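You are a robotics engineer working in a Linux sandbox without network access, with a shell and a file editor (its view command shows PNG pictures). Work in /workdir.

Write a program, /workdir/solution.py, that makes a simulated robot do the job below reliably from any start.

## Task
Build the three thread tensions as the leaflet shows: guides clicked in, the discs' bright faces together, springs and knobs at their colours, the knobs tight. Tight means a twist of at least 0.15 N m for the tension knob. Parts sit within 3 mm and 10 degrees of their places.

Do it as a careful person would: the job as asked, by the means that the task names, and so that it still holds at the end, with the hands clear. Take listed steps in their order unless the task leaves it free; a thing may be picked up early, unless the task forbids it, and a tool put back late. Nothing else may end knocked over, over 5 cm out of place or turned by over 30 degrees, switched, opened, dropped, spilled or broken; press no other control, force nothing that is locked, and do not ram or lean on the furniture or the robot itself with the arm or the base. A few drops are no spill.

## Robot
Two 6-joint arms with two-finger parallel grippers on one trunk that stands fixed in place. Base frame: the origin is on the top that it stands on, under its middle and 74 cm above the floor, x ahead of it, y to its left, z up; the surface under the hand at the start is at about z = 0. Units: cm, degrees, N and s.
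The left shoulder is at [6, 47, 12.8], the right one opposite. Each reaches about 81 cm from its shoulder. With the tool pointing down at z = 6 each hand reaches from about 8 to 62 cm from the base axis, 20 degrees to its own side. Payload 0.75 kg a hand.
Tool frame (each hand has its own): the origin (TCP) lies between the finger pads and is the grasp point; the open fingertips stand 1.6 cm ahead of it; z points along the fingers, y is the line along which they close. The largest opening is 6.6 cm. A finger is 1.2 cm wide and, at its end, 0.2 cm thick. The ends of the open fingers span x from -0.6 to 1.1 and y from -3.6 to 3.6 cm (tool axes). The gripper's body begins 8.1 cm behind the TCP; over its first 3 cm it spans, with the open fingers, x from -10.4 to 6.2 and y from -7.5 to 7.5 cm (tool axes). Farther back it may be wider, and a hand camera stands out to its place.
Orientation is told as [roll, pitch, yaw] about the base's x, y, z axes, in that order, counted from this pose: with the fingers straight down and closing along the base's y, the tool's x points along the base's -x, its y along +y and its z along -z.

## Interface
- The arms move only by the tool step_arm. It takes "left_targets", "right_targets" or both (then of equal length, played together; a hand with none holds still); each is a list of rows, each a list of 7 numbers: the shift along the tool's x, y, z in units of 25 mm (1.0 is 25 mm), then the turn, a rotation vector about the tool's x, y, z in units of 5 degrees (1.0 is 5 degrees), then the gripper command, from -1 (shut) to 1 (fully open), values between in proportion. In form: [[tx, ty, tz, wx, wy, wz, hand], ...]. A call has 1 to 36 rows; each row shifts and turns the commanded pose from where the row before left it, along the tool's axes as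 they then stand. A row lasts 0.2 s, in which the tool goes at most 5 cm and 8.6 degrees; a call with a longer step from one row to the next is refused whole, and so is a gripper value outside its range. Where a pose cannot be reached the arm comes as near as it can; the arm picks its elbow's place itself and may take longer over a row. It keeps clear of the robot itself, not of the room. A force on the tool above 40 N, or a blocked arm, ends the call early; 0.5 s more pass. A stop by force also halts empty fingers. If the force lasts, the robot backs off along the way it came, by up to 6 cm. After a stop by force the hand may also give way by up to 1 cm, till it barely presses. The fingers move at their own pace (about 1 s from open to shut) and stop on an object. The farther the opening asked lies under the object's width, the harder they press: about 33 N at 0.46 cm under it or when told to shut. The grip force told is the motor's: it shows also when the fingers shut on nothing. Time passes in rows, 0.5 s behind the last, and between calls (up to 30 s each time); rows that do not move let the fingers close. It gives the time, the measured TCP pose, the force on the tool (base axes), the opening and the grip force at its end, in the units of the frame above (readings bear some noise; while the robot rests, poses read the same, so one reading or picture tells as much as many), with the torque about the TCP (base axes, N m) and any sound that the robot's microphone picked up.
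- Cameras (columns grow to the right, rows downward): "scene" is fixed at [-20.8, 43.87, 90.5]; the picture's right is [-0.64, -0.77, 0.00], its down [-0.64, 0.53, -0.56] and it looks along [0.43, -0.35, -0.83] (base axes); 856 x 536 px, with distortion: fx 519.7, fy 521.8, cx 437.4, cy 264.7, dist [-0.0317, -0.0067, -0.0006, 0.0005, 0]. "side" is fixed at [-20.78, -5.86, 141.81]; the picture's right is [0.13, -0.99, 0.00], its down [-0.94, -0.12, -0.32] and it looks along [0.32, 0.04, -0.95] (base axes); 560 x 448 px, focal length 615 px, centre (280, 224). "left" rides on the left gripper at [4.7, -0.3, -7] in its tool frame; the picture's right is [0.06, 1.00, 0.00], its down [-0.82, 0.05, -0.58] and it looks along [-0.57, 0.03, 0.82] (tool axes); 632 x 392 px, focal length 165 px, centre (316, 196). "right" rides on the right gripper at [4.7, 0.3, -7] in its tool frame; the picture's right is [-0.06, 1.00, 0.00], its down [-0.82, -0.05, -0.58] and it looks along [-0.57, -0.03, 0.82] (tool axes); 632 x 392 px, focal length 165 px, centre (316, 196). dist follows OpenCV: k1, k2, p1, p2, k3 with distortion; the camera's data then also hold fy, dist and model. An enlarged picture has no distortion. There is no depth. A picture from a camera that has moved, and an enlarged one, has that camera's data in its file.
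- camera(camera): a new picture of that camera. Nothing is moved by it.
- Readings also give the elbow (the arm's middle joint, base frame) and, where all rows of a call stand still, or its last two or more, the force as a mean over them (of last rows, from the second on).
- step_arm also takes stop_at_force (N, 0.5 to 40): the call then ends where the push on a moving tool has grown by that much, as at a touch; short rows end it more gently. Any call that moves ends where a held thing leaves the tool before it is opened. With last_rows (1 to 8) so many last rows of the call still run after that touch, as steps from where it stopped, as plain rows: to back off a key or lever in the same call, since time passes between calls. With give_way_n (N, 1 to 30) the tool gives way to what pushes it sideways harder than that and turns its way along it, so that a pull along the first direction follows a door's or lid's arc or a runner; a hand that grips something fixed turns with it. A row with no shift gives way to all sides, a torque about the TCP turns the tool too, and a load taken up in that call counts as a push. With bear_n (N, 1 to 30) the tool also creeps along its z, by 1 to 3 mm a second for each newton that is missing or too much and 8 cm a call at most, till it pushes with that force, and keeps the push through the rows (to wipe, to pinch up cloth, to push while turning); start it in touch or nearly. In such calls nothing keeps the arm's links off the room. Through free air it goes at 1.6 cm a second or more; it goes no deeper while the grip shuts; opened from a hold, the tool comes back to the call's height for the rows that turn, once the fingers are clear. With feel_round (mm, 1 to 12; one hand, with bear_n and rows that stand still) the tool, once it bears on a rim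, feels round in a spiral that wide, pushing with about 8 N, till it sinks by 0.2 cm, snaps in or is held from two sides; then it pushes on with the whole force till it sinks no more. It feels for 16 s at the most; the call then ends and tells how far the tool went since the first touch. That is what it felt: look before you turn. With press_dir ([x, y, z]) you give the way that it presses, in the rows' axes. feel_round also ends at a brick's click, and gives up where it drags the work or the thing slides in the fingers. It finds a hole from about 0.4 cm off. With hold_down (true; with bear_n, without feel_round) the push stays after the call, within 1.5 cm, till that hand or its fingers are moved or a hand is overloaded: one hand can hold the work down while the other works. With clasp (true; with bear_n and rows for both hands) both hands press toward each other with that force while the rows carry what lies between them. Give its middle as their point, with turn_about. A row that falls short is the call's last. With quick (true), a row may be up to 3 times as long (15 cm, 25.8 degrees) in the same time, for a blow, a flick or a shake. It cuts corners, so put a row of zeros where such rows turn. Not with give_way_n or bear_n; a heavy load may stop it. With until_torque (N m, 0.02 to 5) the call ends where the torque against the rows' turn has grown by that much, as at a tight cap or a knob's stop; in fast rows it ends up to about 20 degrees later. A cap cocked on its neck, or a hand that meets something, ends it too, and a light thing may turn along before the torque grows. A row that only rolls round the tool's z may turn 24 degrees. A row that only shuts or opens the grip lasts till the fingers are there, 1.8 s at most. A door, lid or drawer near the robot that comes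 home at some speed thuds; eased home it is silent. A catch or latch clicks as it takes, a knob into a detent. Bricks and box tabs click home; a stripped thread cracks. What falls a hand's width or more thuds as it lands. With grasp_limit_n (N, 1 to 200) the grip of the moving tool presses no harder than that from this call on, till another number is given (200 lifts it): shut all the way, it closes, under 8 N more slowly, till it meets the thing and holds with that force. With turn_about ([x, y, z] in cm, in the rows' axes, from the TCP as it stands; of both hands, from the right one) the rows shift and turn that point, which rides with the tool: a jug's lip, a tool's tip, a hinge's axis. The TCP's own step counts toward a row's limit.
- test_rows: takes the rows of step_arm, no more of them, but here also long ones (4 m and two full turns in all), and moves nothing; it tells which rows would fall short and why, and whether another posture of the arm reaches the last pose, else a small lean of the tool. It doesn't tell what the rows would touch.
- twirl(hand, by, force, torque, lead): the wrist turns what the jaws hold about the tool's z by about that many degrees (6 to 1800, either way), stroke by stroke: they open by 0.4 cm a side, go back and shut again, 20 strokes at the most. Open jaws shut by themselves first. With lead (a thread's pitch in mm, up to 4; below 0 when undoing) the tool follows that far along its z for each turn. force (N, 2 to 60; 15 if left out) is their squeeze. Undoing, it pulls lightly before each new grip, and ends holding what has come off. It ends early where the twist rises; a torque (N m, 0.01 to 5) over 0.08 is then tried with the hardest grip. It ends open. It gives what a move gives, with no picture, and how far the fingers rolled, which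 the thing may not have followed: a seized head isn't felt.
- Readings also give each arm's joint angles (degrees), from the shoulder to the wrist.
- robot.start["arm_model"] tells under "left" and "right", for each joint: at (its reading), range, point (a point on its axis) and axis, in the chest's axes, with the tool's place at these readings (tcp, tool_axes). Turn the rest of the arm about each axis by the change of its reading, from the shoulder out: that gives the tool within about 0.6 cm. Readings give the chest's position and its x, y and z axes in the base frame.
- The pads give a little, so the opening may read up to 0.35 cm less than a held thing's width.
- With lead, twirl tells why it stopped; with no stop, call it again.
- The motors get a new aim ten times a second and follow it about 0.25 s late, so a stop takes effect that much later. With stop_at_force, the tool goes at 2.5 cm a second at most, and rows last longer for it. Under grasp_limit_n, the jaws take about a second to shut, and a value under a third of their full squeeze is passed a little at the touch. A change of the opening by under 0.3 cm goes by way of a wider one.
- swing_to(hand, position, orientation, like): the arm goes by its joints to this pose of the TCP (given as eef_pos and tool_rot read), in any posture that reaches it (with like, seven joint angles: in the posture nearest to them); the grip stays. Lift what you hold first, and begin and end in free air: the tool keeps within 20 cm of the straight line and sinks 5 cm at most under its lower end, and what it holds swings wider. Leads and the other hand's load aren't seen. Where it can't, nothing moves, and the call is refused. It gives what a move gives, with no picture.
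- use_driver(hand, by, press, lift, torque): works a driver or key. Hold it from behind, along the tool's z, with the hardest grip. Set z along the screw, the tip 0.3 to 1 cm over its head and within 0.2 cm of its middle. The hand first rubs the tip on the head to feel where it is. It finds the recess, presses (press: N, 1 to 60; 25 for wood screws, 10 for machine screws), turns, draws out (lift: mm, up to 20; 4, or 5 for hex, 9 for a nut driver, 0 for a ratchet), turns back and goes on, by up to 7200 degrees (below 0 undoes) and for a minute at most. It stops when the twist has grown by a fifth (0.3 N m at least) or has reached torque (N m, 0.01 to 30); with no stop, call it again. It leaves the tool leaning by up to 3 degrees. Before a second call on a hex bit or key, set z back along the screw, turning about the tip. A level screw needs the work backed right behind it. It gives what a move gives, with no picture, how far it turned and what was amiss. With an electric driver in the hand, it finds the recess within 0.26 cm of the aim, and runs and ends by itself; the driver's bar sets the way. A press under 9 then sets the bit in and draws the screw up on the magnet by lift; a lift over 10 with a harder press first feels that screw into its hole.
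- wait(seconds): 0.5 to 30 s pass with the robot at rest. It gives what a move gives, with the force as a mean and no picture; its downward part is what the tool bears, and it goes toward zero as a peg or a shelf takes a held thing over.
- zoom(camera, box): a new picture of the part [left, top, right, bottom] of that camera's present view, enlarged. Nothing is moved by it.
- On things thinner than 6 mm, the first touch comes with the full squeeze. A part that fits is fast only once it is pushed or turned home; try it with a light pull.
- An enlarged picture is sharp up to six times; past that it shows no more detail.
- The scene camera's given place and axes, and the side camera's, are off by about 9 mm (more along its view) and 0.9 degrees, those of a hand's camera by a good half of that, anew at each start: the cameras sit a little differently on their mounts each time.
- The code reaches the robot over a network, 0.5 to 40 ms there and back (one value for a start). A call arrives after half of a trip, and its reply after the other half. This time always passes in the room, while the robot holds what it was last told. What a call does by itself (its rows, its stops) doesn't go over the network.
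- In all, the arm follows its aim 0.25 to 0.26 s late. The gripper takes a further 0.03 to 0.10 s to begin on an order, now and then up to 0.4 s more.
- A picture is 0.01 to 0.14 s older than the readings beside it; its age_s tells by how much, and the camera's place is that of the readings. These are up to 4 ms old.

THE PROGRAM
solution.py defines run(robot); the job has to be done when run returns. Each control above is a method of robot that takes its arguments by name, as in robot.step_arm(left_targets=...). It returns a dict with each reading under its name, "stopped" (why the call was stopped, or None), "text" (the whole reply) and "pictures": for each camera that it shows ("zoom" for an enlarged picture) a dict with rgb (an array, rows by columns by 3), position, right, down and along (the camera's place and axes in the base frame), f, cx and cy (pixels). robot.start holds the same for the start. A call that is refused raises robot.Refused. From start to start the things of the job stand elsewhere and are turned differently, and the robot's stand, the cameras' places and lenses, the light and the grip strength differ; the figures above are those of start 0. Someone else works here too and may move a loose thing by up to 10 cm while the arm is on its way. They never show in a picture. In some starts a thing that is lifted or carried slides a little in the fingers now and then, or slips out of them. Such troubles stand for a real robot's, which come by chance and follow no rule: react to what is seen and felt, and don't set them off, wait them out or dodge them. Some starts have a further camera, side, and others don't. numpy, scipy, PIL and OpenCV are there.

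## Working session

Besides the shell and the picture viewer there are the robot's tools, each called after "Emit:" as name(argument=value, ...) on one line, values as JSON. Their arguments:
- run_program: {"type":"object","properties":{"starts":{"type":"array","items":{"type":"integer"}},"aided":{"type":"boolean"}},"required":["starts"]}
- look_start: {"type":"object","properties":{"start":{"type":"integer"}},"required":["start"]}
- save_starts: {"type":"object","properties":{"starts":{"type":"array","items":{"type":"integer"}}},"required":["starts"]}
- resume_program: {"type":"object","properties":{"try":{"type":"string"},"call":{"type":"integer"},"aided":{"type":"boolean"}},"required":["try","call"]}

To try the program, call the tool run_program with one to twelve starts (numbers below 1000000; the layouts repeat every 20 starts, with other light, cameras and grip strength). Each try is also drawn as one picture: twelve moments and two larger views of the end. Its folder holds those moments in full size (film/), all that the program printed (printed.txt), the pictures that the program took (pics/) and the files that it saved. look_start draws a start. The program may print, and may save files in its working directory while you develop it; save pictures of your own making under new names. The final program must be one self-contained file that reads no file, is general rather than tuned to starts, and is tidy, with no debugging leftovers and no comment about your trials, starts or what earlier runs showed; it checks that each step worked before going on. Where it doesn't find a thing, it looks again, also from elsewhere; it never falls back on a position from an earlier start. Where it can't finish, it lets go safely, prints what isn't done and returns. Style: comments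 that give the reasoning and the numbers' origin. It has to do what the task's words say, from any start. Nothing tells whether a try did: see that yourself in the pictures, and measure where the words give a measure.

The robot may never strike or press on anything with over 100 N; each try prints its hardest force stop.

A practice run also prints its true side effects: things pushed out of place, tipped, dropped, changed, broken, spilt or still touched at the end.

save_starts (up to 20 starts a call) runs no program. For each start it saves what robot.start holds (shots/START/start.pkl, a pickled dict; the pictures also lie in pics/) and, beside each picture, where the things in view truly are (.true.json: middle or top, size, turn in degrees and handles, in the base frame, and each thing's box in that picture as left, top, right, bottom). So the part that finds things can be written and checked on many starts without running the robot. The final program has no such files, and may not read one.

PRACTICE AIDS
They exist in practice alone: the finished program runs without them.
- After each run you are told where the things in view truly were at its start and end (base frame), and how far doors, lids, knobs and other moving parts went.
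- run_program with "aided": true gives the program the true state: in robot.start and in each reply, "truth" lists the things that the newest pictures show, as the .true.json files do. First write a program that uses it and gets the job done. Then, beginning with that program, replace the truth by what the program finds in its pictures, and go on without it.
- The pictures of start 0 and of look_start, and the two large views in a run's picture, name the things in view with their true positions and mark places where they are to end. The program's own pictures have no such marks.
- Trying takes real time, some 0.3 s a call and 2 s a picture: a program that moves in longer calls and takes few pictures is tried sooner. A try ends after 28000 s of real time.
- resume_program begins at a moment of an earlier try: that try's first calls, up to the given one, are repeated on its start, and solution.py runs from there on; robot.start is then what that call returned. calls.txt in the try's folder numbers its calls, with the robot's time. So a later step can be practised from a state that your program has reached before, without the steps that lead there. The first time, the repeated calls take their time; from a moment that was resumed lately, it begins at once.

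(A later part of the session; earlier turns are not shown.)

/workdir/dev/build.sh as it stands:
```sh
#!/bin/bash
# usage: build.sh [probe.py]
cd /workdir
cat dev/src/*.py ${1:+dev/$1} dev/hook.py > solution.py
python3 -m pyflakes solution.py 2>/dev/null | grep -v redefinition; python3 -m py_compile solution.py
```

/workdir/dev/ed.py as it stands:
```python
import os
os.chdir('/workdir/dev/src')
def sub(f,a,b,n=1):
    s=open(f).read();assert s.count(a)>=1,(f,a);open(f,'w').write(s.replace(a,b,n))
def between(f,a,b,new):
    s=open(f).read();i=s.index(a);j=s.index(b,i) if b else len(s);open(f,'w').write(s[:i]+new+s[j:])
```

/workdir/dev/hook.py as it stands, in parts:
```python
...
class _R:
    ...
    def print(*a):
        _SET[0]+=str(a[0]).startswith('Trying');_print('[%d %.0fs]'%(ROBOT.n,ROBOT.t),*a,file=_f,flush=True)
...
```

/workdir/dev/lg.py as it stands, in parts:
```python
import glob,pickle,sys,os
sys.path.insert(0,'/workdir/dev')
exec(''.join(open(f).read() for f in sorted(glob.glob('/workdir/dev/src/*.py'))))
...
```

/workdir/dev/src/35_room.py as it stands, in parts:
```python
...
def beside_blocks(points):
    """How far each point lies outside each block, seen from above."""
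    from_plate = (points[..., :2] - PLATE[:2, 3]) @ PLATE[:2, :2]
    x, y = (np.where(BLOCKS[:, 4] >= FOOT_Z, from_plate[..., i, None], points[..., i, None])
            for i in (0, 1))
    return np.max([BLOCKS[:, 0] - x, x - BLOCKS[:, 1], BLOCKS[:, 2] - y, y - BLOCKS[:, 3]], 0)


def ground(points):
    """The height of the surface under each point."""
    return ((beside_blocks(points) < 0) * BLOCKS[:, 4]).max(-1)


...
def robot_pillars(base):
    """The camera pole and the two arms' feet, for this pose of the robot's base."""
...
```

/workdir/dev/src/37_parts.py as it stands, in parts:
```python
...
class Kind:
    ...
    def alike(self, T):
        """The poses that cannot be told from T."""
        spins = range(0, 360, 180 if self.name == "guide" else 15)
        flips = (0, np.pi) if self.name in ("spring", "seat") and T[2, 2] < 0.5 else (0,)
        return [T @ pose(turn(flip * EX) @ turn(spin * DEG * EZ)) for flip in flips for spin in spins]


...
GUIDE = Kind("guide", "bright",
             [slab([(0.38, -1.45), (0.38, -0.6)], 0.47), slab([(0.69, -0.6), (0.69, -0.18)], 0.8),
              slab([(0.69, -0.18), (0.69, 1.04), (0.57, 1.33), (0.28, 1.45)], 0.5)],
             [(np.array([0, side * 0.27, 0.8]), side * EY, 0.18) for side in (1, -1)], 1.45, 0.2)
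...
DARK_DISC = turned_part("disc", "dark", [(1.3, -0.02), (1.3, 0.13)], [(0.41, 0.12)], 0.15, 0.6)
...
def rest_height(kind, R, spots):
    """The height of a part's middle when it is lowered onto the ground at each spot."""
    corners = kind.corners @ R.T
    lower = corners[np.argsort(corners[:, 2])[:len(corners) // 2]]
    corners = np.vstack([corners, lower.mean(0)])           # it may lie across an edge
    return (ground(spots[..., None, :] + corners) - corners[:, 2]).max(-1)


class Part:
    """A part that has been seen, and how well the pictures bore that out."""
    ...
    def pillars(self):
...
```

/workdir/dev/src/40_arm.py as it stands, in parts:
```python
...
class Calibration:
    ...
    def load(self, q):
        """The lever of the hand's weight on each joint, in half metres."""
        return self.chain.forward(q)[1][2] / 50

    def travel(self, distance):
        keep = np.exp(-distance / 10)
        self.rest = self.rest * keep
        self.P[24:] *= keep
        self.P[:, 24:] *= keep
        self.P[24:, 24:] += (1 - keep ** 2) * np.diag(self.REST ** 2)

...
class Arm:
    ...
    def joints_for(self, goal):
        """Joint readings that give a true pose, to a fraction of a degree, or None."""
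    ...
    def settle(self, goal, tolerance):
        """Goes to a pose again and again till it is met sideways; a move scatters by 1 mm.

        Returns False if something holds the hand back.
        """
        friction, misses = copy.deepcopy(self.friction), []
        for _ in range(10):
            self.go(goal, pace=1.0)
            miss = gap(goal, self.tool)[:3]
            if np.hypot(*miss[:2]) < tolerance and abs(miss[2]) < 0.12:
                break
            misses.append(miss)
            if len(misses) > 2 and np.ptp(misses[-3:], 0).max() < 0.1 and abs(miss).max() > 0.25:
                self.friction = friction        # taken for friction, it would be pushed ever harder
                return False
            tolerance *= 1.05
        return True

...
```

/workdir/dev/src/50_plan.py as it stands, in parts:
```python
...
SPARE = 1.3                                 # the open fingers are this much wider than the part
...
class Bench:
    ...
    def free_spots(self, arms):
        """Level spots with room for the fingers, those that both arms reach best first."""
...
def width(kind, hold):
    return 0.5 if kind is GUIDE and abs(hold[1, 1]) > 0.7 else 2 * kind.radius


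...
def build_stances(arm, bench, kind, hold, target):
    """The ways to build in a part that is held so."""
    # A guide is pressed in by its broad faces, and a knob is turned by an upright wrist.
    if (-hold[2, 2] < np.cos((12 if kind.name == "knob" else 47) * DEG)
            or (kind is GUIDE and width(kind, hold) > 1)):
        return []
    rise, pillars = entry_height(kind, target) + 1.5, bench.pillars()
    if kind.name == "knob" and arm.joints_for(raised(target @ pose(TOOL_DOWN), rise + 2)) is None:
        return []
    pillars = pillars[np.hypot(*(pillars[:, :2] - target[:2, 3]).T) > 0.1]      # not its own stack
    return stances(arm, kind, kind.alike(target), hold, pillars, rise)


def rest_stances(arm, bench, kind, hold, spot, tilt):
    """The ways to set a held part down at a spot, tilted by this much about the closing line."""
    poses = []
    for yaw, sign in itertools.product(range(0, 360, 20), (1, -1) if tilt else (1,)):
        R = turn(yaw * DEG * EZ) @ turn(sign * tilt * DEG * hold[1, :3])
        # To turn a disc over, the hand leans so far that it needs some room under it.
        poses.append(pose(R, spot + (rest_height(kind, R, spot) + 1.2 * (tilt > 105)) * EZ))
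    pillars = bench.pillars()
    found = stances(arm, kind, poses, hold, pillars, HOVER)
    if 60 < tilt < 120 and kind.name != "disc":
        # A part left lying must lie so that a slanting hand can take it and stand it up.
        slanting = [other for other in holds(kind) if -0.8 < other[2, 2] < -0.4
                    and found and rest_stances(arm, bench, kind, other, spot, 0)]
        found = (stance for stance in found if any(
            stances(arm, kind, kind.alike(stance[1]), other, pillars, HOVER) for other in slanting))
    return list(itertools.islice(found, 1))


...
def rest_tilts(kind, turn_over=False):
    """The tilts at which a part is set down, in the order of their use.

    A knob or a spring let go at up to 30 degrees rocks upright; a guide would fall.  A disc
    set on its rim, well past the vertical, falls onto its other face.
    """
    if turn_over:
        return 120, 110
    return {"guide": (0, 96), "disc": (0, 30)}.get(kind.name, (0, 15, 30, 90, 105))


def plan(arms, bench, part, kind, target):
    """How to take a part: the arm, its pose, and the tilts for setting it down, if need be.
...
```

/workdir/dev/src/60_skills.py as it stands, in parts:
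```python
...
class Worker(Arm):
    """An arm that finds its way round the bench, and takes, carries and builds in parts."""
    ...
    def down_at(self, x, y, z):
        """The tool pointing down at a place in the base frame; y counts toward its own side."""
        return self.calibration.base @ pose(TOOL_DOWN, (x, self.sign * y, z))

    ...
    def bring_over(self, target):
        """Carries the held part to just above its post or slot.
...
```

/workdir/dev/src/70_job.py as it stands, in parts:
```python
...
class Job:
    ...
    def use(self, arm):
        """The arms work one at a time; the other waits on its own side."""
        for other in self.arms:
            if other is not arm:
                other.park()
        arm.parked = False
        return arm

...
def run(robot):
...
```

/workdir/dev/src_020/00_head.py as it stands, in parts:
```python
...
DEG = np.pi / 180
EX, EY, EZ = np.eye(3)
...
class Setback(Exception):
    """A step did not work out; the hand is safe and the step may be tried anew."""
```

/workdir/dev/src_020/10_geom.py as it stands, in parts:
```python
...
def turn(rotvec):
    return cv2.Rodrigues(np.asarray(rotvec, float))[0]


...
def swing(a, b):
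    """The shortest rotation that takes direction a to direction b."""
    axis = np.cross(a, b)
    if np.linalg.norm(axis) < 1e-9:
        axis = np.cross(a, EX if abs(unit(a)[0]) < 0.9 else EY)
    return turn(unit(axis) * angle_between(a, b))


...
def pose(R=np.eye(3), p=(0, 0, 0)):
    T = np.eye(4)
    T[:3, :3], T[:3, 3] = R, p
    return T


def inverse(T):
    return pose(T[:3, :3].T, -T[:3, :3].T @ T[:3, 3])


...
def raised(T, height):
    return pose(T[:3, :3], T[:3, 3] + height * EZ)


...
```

```bash
cd /workdir; cat > /tmp/e7.py <<'EOF'
import sys;sys.path.insert(0,'/workdir/dev')
from ed import *
sub('40_arm.py','''            misses.append(miss)
            if len(misses) > 2 and np.ptp(misses[-3:], 0).max() < 0.1 and abs(miss).max() > 0.25:
''','''            misses.append(max(np.hypot(*miss[:2]), miss[2]))
            if len(misses) > 2 and min(misses[-3:]) > 0.28 and np.ptp(misses[-3:]) < 0.08:
''')
EOF
python3 /tmp/e7.py; cd dev; cat > /tmp/a.py <<'EOF'
import sys;sys.path.insert(0,'/workdir/dev')
from lg import *
for r in sorted(sum([glob.glob('/workdir/runs/%s*'%a) for a in('012','013','018','019','020')],[])):
    L=load(r.split('/')[-1]);run=[];last=None;said=False
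    for n,e in L.items():
        if 'want' in e and e.get('learn'):
            if last is None or np.linalg.norm(e['want'][:3,3]-last)>.02:run=[];said=False
            last=e['want'][:3,3];m=e['tool'][:3,3]-last;run.append(max(np.hypot(*m[:2]),m[2]))
            if len(run)>2 and np.ptp(run[-3:])<.12 and min(run[-3:])>.22 and not said:
                said=True;print(r[-11:],n,len(run),np.array(run[-3:]))
        elif e['name']!='swing_to':last=None
EOF
python3 /tmp/a.py
cat > t_flip.py <<'EOF'
from lg import *
import json,time
class Rb: pass
def bench_for(s):
    th={}
    for f in glob.glob(f'/workdir/shots/{s}/pics/*.true.json'):
        d=json.load(open(f));d=d if isinstance(d,list) else d.get('things',d)
        for t in d: th[(t['name'],tuple(t['centre']))]=t
    sp=max([k[1] for k in th if k[0]=='tension spring'],key=lambda c:c[1]);o=np.array([sp[0]-9.3,sp[1]+16,0])
    r=Rb();r.start=pickle.load(open(f'/workdir/shots/{s}/start.pkl','rb'))
    J=Job(r)
    for a in J.arms:
        a.calibration.base=pose(p=-o);a.q=a.joints_for(a.down_at(24,47,26));a.parked=True
    J.bench.robot=robot_pillars(pose(p=-o))
    return J,o
def follow(self,path,learn=True,**k): self.q=path[-1];return True
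Worker.follow=follow;Worker.measure_hold=lambda s:0;Worker.look_at_plate=lambda s:True
for s in map(int,sys.argv[1:]):
    rng=np.random.default_rng(s);out=[]
    for case in ('flip','upturned','lying spring','lying guide','lying seat'):
        J,o=bench_for(s);B=J.bench;t0=time.time()
        k={'flip':3,'upturned':15,'lying spring':12,'lying guide':0,'lying seat':9}[case]+rng.integers(3)
        B.built=[Part(a,T) for a,T,_ in B.steps[:k]];kind,target,_=B.steps[k]
        side=1 if case in('flip','lying seat') else -1
        while 1:
            p=np.r_[rng.uniform(-7,11),side*rng.uniform(0,26),0]
            P=B.pillars()
            if abs(beside_blocks(p)).min()>1.5 and (np.hypot(*(P[:,:2]-p[:2]).T)-P[:,2]).min()>kind.radius+.3:break
        R=turn(rng.uniform(0,6.3)*EZ)@turn({'flip':0,'upturned':180,'lying guide':96}.get(case,90)*DEG*EX)
        part=Part(DARK_DISC if case=='flip' else kind,pose(R,p+rest_height(kind,R,p)*EZ));B.loose.append(part)
        txt='%s(%.0f,%.0f):'%(case,*p[:2])
        try:
            for _ in range(5):
                arm,tool,tilt=plan(J.arms,B,part,kind,target);J.use(arm);arm.grip=arm.opening=width(kind,inverse(tool)@part.pose)+SPARE;arm.travel(raised(tool,3));B.loose.remove(part)
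                arm.held,arm.hold=part.kind,inverse(tool)@part.pose;arm.grip=0;arm.opening-=SPARE
                txt+='%s%.0f'%(arm.side[0].upper(),np.arccos(min(1,-tool[2,2]))/DEG)
                if tilt is None:break
                T,tool,tilt=next(((T,t,ti) for ti in (tilt,*rest_tilts(kind)) for sp in B.free_spots(J.arms) for _,T,t in rest_stances(arm,B,part.kind,arm.hold,sp,ti)),(0,0,None))
                if tilt is None:raise Setback('no spot')
                arm.travel(raised(tool,2));arm.held=None;txt+='>(%.0f,%.0f;%d)'%(*T[:2,3],tilt)
                if 0<tilt<40 or kind.name=='disc':T=pose(p=np.r_[T[:2,3],ground(T[:3,3])+kind.half])
                elif tilt>60 and kind is not GUIDE:T=pose(swing(T[:3,2],T[:3,2]*(1,1,0))@T[:3,:3],np.r_[T[:2,3],ground(T[:3,3])+kind.radius])
                part=Part(kind if tilt>90 else part.kind,T);B.loose.append(part)
            if not arm.held:raise Setback("loop")
            arm.bring_over(target)
        except Setback as e:txt+=' !!'+str(e)
        out.append(txt+' %.0fs'%(time.time()-t0))
    print(s,' | '.join(out),flush=True)
EOF
timeout 550 python3 t_flip.py 0 1 2 3 4 5 6 7 8 9 10 11 12 13 15 16
```

```text
018_start11 155 3 [1.61 1.58 1.56]
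018_start11 171 3 [0.41 0.31 0.34]
018_start45 114 4 [0.38 0.37 0.37]
018_start45 158 3 [0.92 0.92 0.92]
018_start45 209 6 [1.18 1.28 1.28]
018_start45 248 3 [0.73 0.84 0.84]
/018_start5 114 4 [0.32 0.31 0.31]
/018_start5 157 3 [0.43 0.35 0.35]
/018_start5 203 3 [0.28 0.25 0.24]
/018_start5 247 3 [0.26 0.27 0.29]
/018_start5 271 7 [0.5  0.43 0.43]
019_start11 63 4 [0.34 0.27 0.25]
/020_start7 240 3 [0.32 0.31 0.3 ]
0 flip(6,14): !!no hand can get at the dark disc 1s | upturned(8,-0):L40>(5,-19;105)R50>(9,-11;0)L0 5s | lying spring(9,-14):L25>(0,-15;15)L0 2s | lying guide(5,-16):L36>(0,-15;0)L10 1s | lying seat(11,18):L25>(9,-11;15)L0 2s
1 flip(10,4): !!no hand can get at the dark disc 2s | upturned(8,-11):R30>(-20,-6;90)R50>(-15,-2;0)R0 6s | lying spring(7,-14):R33>(9,5;0)L0 2s | lying guide(1,-3):R4>(-20,-6;96)R36>(-19,15;0)L10 6s | lying seat(-2,20):L50 1s
2 flip(5,15): !!no hand can get at the dark disc 1s | upturned(1,-17):R50>(-20,-2;90)L50>(-12,5;0)L0 6s | lying spring(10,-18):R42>(-14,-1;90)R52 !!the yellow spring sits askew in the fingers 2s | lying guide(2,-23):R36>(-20,-2;0)R10 1s | lying seat(10,12):L40>(-18,4;15)R0 2s
3 flip(3,2):L0>(-13,-1;0) !!no hand can get at the dark disc 3s | upturned(2,-4):R30>(-20,-11;90)L50>(-14,5;0)L0 8s | lying spring(0,-13):R33>(-15,-7;90)R30>(-15,-7;90)R30>(-15,-7;90)R30>(-15,-7;90)R30>(-15,-7;90) !!loop 4s | lying guide(4,-19):R36>(9,-1;0)L10 1s | lying seat(5,18):L50 1s
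4 flip(2,25):L60>(-24,-1;0) !!no hand can get at the dark disc 4s | upturned(7,-5):R30>(-24,-1;90)L60>(-18,10;0)R0 4s | lying spring(9,-12):R52 !!the yellow spring sits askew in the fingers 0s | lying guide(7,-26):R16>(-20,16;96)L36>(-18,10;0)R10 13s | lying seat(10,5):R52 !!the dark seat sits askew in the fingers 0s
5 flip(8,13): !!no hand can get at the dark disc 2s | upturned(1,-25):R60>(10,3;90)R33>(9,9;0)R0 5s | lying spring(9,-2):R42>(-12,1;90)R40>(-12,1;90)R40>(-12,1;90)R40>(-12,1;90)R40>(-12,1;90) !!loop 5s | lying guide(9,-6):R14>(10,3;96)R36>(-12,1;0)R0 3s | lying seat(-7,18):L42>(9,9;90)L50 !!the dark seat sits askew in the fingers 1s
6 flip(-0,26): !!no hand can get at the dark disc 2s | upturned(8,-11):R60>(10,-6;90)L52>(9,0;0)R0 6s | lying spring(-4,-13): !!no hand can get at the red spring 0s | lying guide(3,-3):R26>(9,0;96)R56>(9,0;0)L10 4s | lying seat(1,15):L50 1s
7 flip(9,0): !!no hand can get at the dark disc 2s | upturned(2,-14):R50>(0,-15;90)L40>(-12,3;0)L10 8s | lying spring(4,-26):R50 !!the red spring sits askew in the fingers 0s | lying guide(2,-13): !!no hand can get at the bright guide 0s | lying seat(-4,18):L50 !!the dark seat sits askew in the fingers 0s
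8 flip(11,8): !!no hand can get at the dark disc 2s | upturned(9,-10):L30>(-20,10;90)R50>(-14,-6;0)L0 7s | lying spring(-3,-7):L50 !!the green spring sits askew in the fingers 1s | lying guide(4,-16):R6>(9,0;96)R36>(9,0;0)L10 9s | lying seat(0,16):L52 0s
9 flip(7,19): !!no hand can get at the dark disc 2s | upturned(-7,-11):R30>(0,-15;90)R40>(9,0;0)R0 6s | lying spring(11,-20):R52 !!the red spring sits askew in the fingers 0s | lying guide(7,-26):R14>(9,0;96)R56>(9,0;0)L10 3s | lying seat(9,18):L52 !!the dark seat sits askew in the fingers 1s
10 flip(-4,13): !!no hand can get at the dark disc 1s | upturned(5,-22):R50>(-15,-17;90)R60>(-13,-11;0)L0 8s | lying spring(8,-9):R52 !!the green spring sits askew in the fingers 0s | lying guide(7,-22):R16>(0,-15;96)R36>(-13,-11;0)L10 9s | lying seat(9,6):L30>(-14,-5;90)L52 4s
11 flip(-6,4):L60>(0,-15;110)L10 4s | upturned(-0,-13):R50>(0,-15;90)R52>(9,-5;0)L0 6s | lying spring(5,-13):R50 0s | lying guide(3,-26):R36>(9,-5;0)L10 1s | lying seat(2,9):L25>(-12,6;30)L0 2s
12 flip(10,5): !!no hand can get at the dark disc 2s | upturned(1,-24):R40>(-12,-14;90)R33>(-12,-7;0)R0 7s | lying spring(5,-25):R52 !!the green spring sits askew in the fingers 0s | lying guide(9,-2):L4>(9,5;96)L36>(9,5;0)R10 4s | lying seat(9,11):L42>(9,5;90)L52 !!the dark seat sits askew in the fingers 2s
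13 flip(-2,2):L0>(9,-6;0) !!no hand can get at the dark disc 4s | upturned(8,-11):R40>(0,-15;90)R52>(9,-6;0)L0 5s | lying spring(8,-13):R33>(9,-6;90)R52 !!the red spring sits askew in the fingers 1s | lying guide(7,-25):R4>(9,-6;96)R36>(9,-6;0)L10 4s | lying seat(11,1):R42>(9,-6;90)R50 !!the dark seat sits askew in the fingers 2s
15 flip(8,9): !!no hand can get at the dark disc 1s | upturned(3,-4):R30>(-12,-12;90)R33>(9,-1;0)R0 6s | lying spring(1,-25):R50 1s | lying guide(8,-14): !!no hand can get at the bright guide 0s | lying seat(9,10):L33>(9,-1;90)L50 !!the dark seat sits askew in the fingers 2s
16 flip(-1,16): !!no hand can get at the dark disc 1s | upturned(10,-8):R50>(-12,-6;90)R52>(-12,-6;0)L0 6s | lying spring(5,-15):R52 0s | lying guide(6,-18):R36>(-19,-11;0)L10 1s | lying seat(9,25):L30>(-18,-5;15)L0 3s
```

```bash
cd /workdir; cat > /tmp/e8.py <<'EOF'
import sys;sys.path.insert(0,'/workdir/dev')
from ed import *
sub('50_plan.py','1.2 * (tilt > 105)','3 * (tilt > 105)')
sub('50_plan.py','''    if (-hold[2, 2] < np.cos((12 if kind.name == "knob" else 47) * DEG)
''','''    if (-hold[2, 2] < np.cos({"knob": 12, "guide": 47}.get(kind.name, 35) * DEG)
''')
sub('50_plan.py','''    return {"guide": (0, 96), "disc": (0, 30)}.get(kind.name, (0, 15, 30, 90, 105))
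''','''    flat = (0, 30, 50)
    return {"guide": (0, 96), "disc": flat, "seat": flat}.get(kind.name, (0, 15, 30, 90, 105))
''')
sub('../t_flip.py','inverse(tool)@part.pose;arm.grip=0','min((inverse(tool)@o for o in kind.alike(part.pose)),key=lambda H:H[2,2]);arm.grip=0')
EOF
python3 /tmp/e8.py; cd dev; timeout 550 python3 t_flip.py 0 1 2 3 4 5 6 7 8 9 10 11 12 13 15 16 | sed -E 's/upturned[^|]*\|//; s/ [0-9]+s//g; s/lying //g; s/no hand can get at the//g'
```

```text
0 flip(6,14): !! dark disc |  spring(9,-14):L25>(0,-15;15)L0 | guide(5,-16):L36>(0,-15;0)L10 | seat(11,18):L25>(9,-11;30)L0
1 flip(10,4): !! dark disc |  spring(7,-14):R33>(9,5;0)L0 | guide(1,-3):R4>(-20,-6;96)R36>(-19,15;0)L10 | seat(-2,20):L50>(-14,10;0)R0
2 flip(5,15): !! dark disc |  spring(10,-18):R42>(-18,4;0)L0 | guide(2,-23):R36>(-20,-2;0)R10 | seat(10,12):L20>(-18,4;30)R0
3 flip(3,2):L0>(-13,-1;0) !! dark disc |  spring(0,-13):R33>(9,-1;0)L0 | guide(4,-19):R36>(9,-1;0)L10 | seat(5,18):L50>(-14,5;0)R0
4 flip(2,25):L60>(-18,10;110)R0 |  spring(9,-12):R52>(-19,4;0)R0 | guide(7,-26):R16>(-20,16;96)L36>(-18,10;0)R10 | seat(10,5):R52>(-12,9;0)R0
5 flip(8,13): !! dark disc |  spring(9,-2):R42>(9,9;15)R0 | guide(9,-6):R14>(10,3;96)R36>(-12,1;0)R0 | seat(-7,18):L42>(9,9;0)R0
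6 flip(-0,26):L50>(0,-15;110)R0 |  spring(-4,-13): !! red spring | guide(3,-3):R26>(9,0;96)R56>(9,0;0)L10 | seat(1,15):L40>(9,0;0)L0
7 flip(9,0):R50>(0,-15;110)R0 |  spring(4,-26):R50>(9,-5;0)R0 | guide(2,-13): !! bright guide | seat(-4,18):L50>(9,-5;0)L0
8 flip(11,8):R50>(9,0;0)R50>(9,0;0)R50>(9,0;0)R50>(9,0;0)R50>(9,0;0) !!loop |  spring(-3,-7):L52>(-14,-6;0)R0 | guide(4,-16):R6>(9,0;96)R36>(9,0;0)L10 | seat(0,16):L52>(-15,6;0)L0
9 flip(7,19):R50>(0,-15;110)R0 |  spring(11,-20):R52>(9,0;0)R0 | guide(7,-26):R14>(9,0;96)R56>(9,0;0)L10 | seat(9,18):L42>(9,0;0)L0
10 flip(-4,13):L50>(0,-15;110)R0 |  spring(8,-9):R60 | guide(7,-22):R16>(0,-15;96)R36>(-13,-11;0)L10 | seat(9,6):L30>(-13,-11;30)L0
11 flip(-6,4):L60>(9,-5;110)L0 |  spring(5,-13):R50>(9,-5;0)R0 | guide(3,-26):R36>(9,-5;0)L10 | seat(2,9):L25>(-12,6;30)L0
12 flip(10,5):R50>(0,-15;110)R0 |  spring(5,-25):R30>(10,-1;0)R0 | guide(9,-2):L4>(9,5;96)L36>(9,5;0)R10 | seat(9,11):L20>(9,5;30)L0
13 flip(-2,2):L0>(9,-6;0)R50>(0,-15;110)R0 |  spring(8,-13):R33>(9,-6;0)L0 | guide(7,-25):R4>(9,-6;96)R36>(9,-6;0)L10 | seat(11,1):R42>(9,-6;30)L0
15 flip(8,9): !! dark disc |  spring(1,-25):R60 | guide(8,-14): !! bright guide | seat(9,10):L30>(9,-1;30)R0
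16 flip(-1,16): !! dark disc |  spring(5,-15):R40>(-18,-5;0)L0 | guide(6,-18):R36>(-19,-11;0)L10 | seat(9,25):L10>(-18,-5;30)L0
```

```bash
cd /workdir; sed -i 's/3 \* (tilt > 105)/3.6 * (tilt > 105)/' dev/src/50_plan.py; cd dev; sed "s/for case in (.*/for case in ('flip',)*3:/" t_flip.py > /tmp/tf.py; cp /tmp/tf.py tf.py; timeout 550 python3 tf.py 0 1 2 3 4 5 6 7 8 9 10 11 12 13 15 16 | sed -E 's/ [0-9]+s//g; s/no hand can get at the//g'; rm tf.py; cd ..; bash dev/build.sh
```

```text
0 flip(6,14):L50>(5,-19;110)R0 | flip(8,0): !! dark disc | flip(-6,3):L60>(9,-11;0)L50>(5,-19;110)L10
1 flip(10,4):L50>(9,5;0)L50>(-14,10;0)L50>(-14,10;0)L50>(-14,10;0)L50>(-14,10;0) !!loop | flip(8,11):L50>(9,5;0)L50>(-14,10;0)L50>(-14,10;0)L50>(-14,10;0)L50>(-14,10;0) !!loop | flip(7,14):L50>(9,5;0)L50>(-14,10;0)L50>(-14,10;0)L50>(-14,10;0)L50>(-14,10;0) !!loop
2 flip(5,15):L50>(-18,4;0)R50>(-18,4;0)R50>(-18,4;0)R50>(-18,4;0)R50>(-18,4;0) !!loop | flip(1,17):L50>(-18,4;0)R50>(-18,4;0)R50>(-18,4;0)R50>(-18,4;0)R50>(-18,4;0) !!loop | flip(-1,13):L50>(-18,4;0)R50>(-18,4;0)R50>(-18,4;0)R50>(-18,4;0)R50>(-18,4;0) !!loop
3 flip(3,2):L0>(-13,-1;0) !! dark disc | flip(2,4):R0>(-13,-1;0) !! dark disc | flip(0,13):L50>(-14,5;0)L50>(-14,5;0)L50>(-14,5;0)L50>(-14,5;0)L50>(-14,5;0) !!loop
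4 flip(2,25):L60>(-24,-1;0)R50>(-18,10;0)L50>(-18,10;0)L50>(-18,10;0)L50>(-18,10;0) !!loop | flip(7,5): !! dark disc | flip(9,12):R50>(-18,10;0)L50>(-18,10;0)L50>(-18,10;0)L50>(-18,10;0)L50>(-18,10;0) !!loop
5 flip(8,13):L50>(9,9;0)R50>(9,9;0)R50>(9,9;0)R50>(9,9;0)R50>(9,9;0) !!loop | flip(-6,26):L60>(-12,18;0)L50>(9,9;0)R50>(9,9;0)R50>(9,9;0)R50>(9,9;0) !!loop | flip(1,25):L60>(9,9;0)R50>(9,9;0)R50>(9,9;0)R50>(9,9;0)R50>(9,9;0) !!loop
6 flip(-0,26):L50>(0,-15;110)R0 | flip(-6,22):L60>(0,-15;120)R0 | flip(8,11):R50>(0,-15;110)R0
7 flip(9,0):R50>(0,-15;110)R0 | flip(4,26):L50>(-12,3;0)L50>(-12,3;0)L50>(-12,3;0)L50>(-12,3;0)L50>(-12,3;0) !!loop | flip(-6,13):R60>(0,-15;120)R0
8 flip(11,8):R50>(9,0;0)R50>(9,0;0)R50>(9,0;0)R50>(9,0;0)R50>(9,0;0) !!loop | flip(9,10):R50>(9,0;0)R50>(9,0;0)R50>(9,0;0)R50>(9,0;0)R50>(9,0;0) !!loop | flip(8,11):L50>(-15,6;0)L50>(-15,6;0)L50>(-15,6;0)L50>(-15,6;0)L50>(-15,6;0) !!loop
9 flip(7,19):L50>(9,0;0)L50>(9,0;0)L50>(9,0;0)L50>(9,0;0)L50>(9,0;0) !!loop | flip(8,24):L60>(-12,11;0)L50>(10,6;0)L50>(10,6;0)L50>(10,6;0)L50>(10,6;0) !!loop | flip(-1,18):L50>(9,0;0)L50>(9,0;0)L50>(9,0;0)L50>(9,0;0)L50>(9,0;0) !!loop
10 flip(-4,13):L50>(0,-15;110)R0 | flip(5,22):L50>(0,-15;110)R0 | flip(8,9): !! dark disc
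11 flip(-6,4):L60>(-12,6;0)L50>(10,1;0)R50>(0,-15;110)L10 | flip(-0,13):L50>(10,1;0)R50>(0,-15;110)L10 | flip(5,13):L50>(9,-5;0)R50>(0,-15;110)R0
12 flip(10,5):L50>(0,-15;110)R0 | flip(1,24):L50>(9,5;0)L50>(9,5;0)L50>(9,5;0)L50>(9,5;0)L50>(9,5;0) !!loop | flip(5,25):L50>(9,5;0)L50>(9,5;0)L50>(9,5;0)L50>(9,5;0)L50>(9,5;0) !!loop
13 flip(-2,2):L0>(9,-6;0)R50>(0,-15;110)R0 | flip(8,11): !! dark disc | flip(8,13):L50>(10,0;0)R50>(0,-15;110)R0
15 flip(8,9): !! dark disc | flip(3,4):L0>(9,-1;0)R50>(0,-15;110)R0 | flip(1,25):R50>(0,-15;110)R0
16 flip(-1,16):L50>(-18,-5;0)L50>(-18,-5;0)L50>(-18,-5;0)L50>(-18,-5;0)L50>(-18,-5;0) !!loop | flip(-6,21):L60>(-24,-16;0)R50>(-18,-5;0)L50>(-18,-5;0)L50>(-18,-5;0)L50>(-18,-5;0) !!loop | flip(10,26):L60>(-24,-16;0)R50>(-18,-5;0)L50>(-18,-5;0)L50>(-18,-5;0)L50>(-18,-5;0) !!loop
```

```bash
cd /workdir; ls; ls dev dev/src; wc -l dev/src/*.py solution.py; cat dev/build.sh; ls runs | tail -20
```

```text
__pycache__
dev
pics
runs
shots
solution.py
start0
view
dev:
_p.py
ba.pkl
ba.py
base0.py
build.sh
cal0.py
ed.py
fing.py
hook.py
kin.py
lg.py
meas0.py
mont.py
p1.py
p2.py
p3.py
p4.py
p5.py
p6.py
pc.py
pg.py
pk.py
plot.py
ps.py
pself.py
rect.py
src
src_013
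src_018
src_020
st.py
t_boss.py
t_built.py
t_close.py
t_col.py
t_flip.py
t_gaze.py
t_hand.py
t_lie.py
t_m.py
t_plan.py
t_plate.py
t_press.py
t_self.py
t_self2.py
t_self3.py
t_shape.py
t_shape2.py
t_spot.py
t_surv.py
tr.py
v.sh
vis0.py
w.sh

dev/src:
00_head.py
10_geom.py
20_view.py
35_room.py
37_parts.py
40_arm.py
50_plan.py
60_skills.py
70_job.py
    54 dev/src/00_head.py
    86 dev/src/10_geom.py
   306 dev/src/20_view.py
    79 dev/src/35_room.py
   291 dev/src/37_parts.py
   337 dev/src/40_arm.py
   212 dev/src/50_plan.py
   438 dev/src/60_skills.py
   139 dev/src/70_job.py
  1983 solution.py
  3925 total
#!/bin/bash
# usage: build.sh [probe.py]
cd /workdir
cat dev/src/*.py ${1:+dev/$1} dev/hook.py > solution.py
python3 -m pyflakes solution.py 2>/dev/null | grep -v redefinition; python3 -m py_compile solution.py
016_start45
017_start56
018_start11
018_start25
018_start45
018_start5
018_start56
018_start58
019_start11
019_start18
019_start25
019_start45
019_start5
019_start56
020_start13
020_start14
020_start5
020_start6
020_start7
020_start8
```

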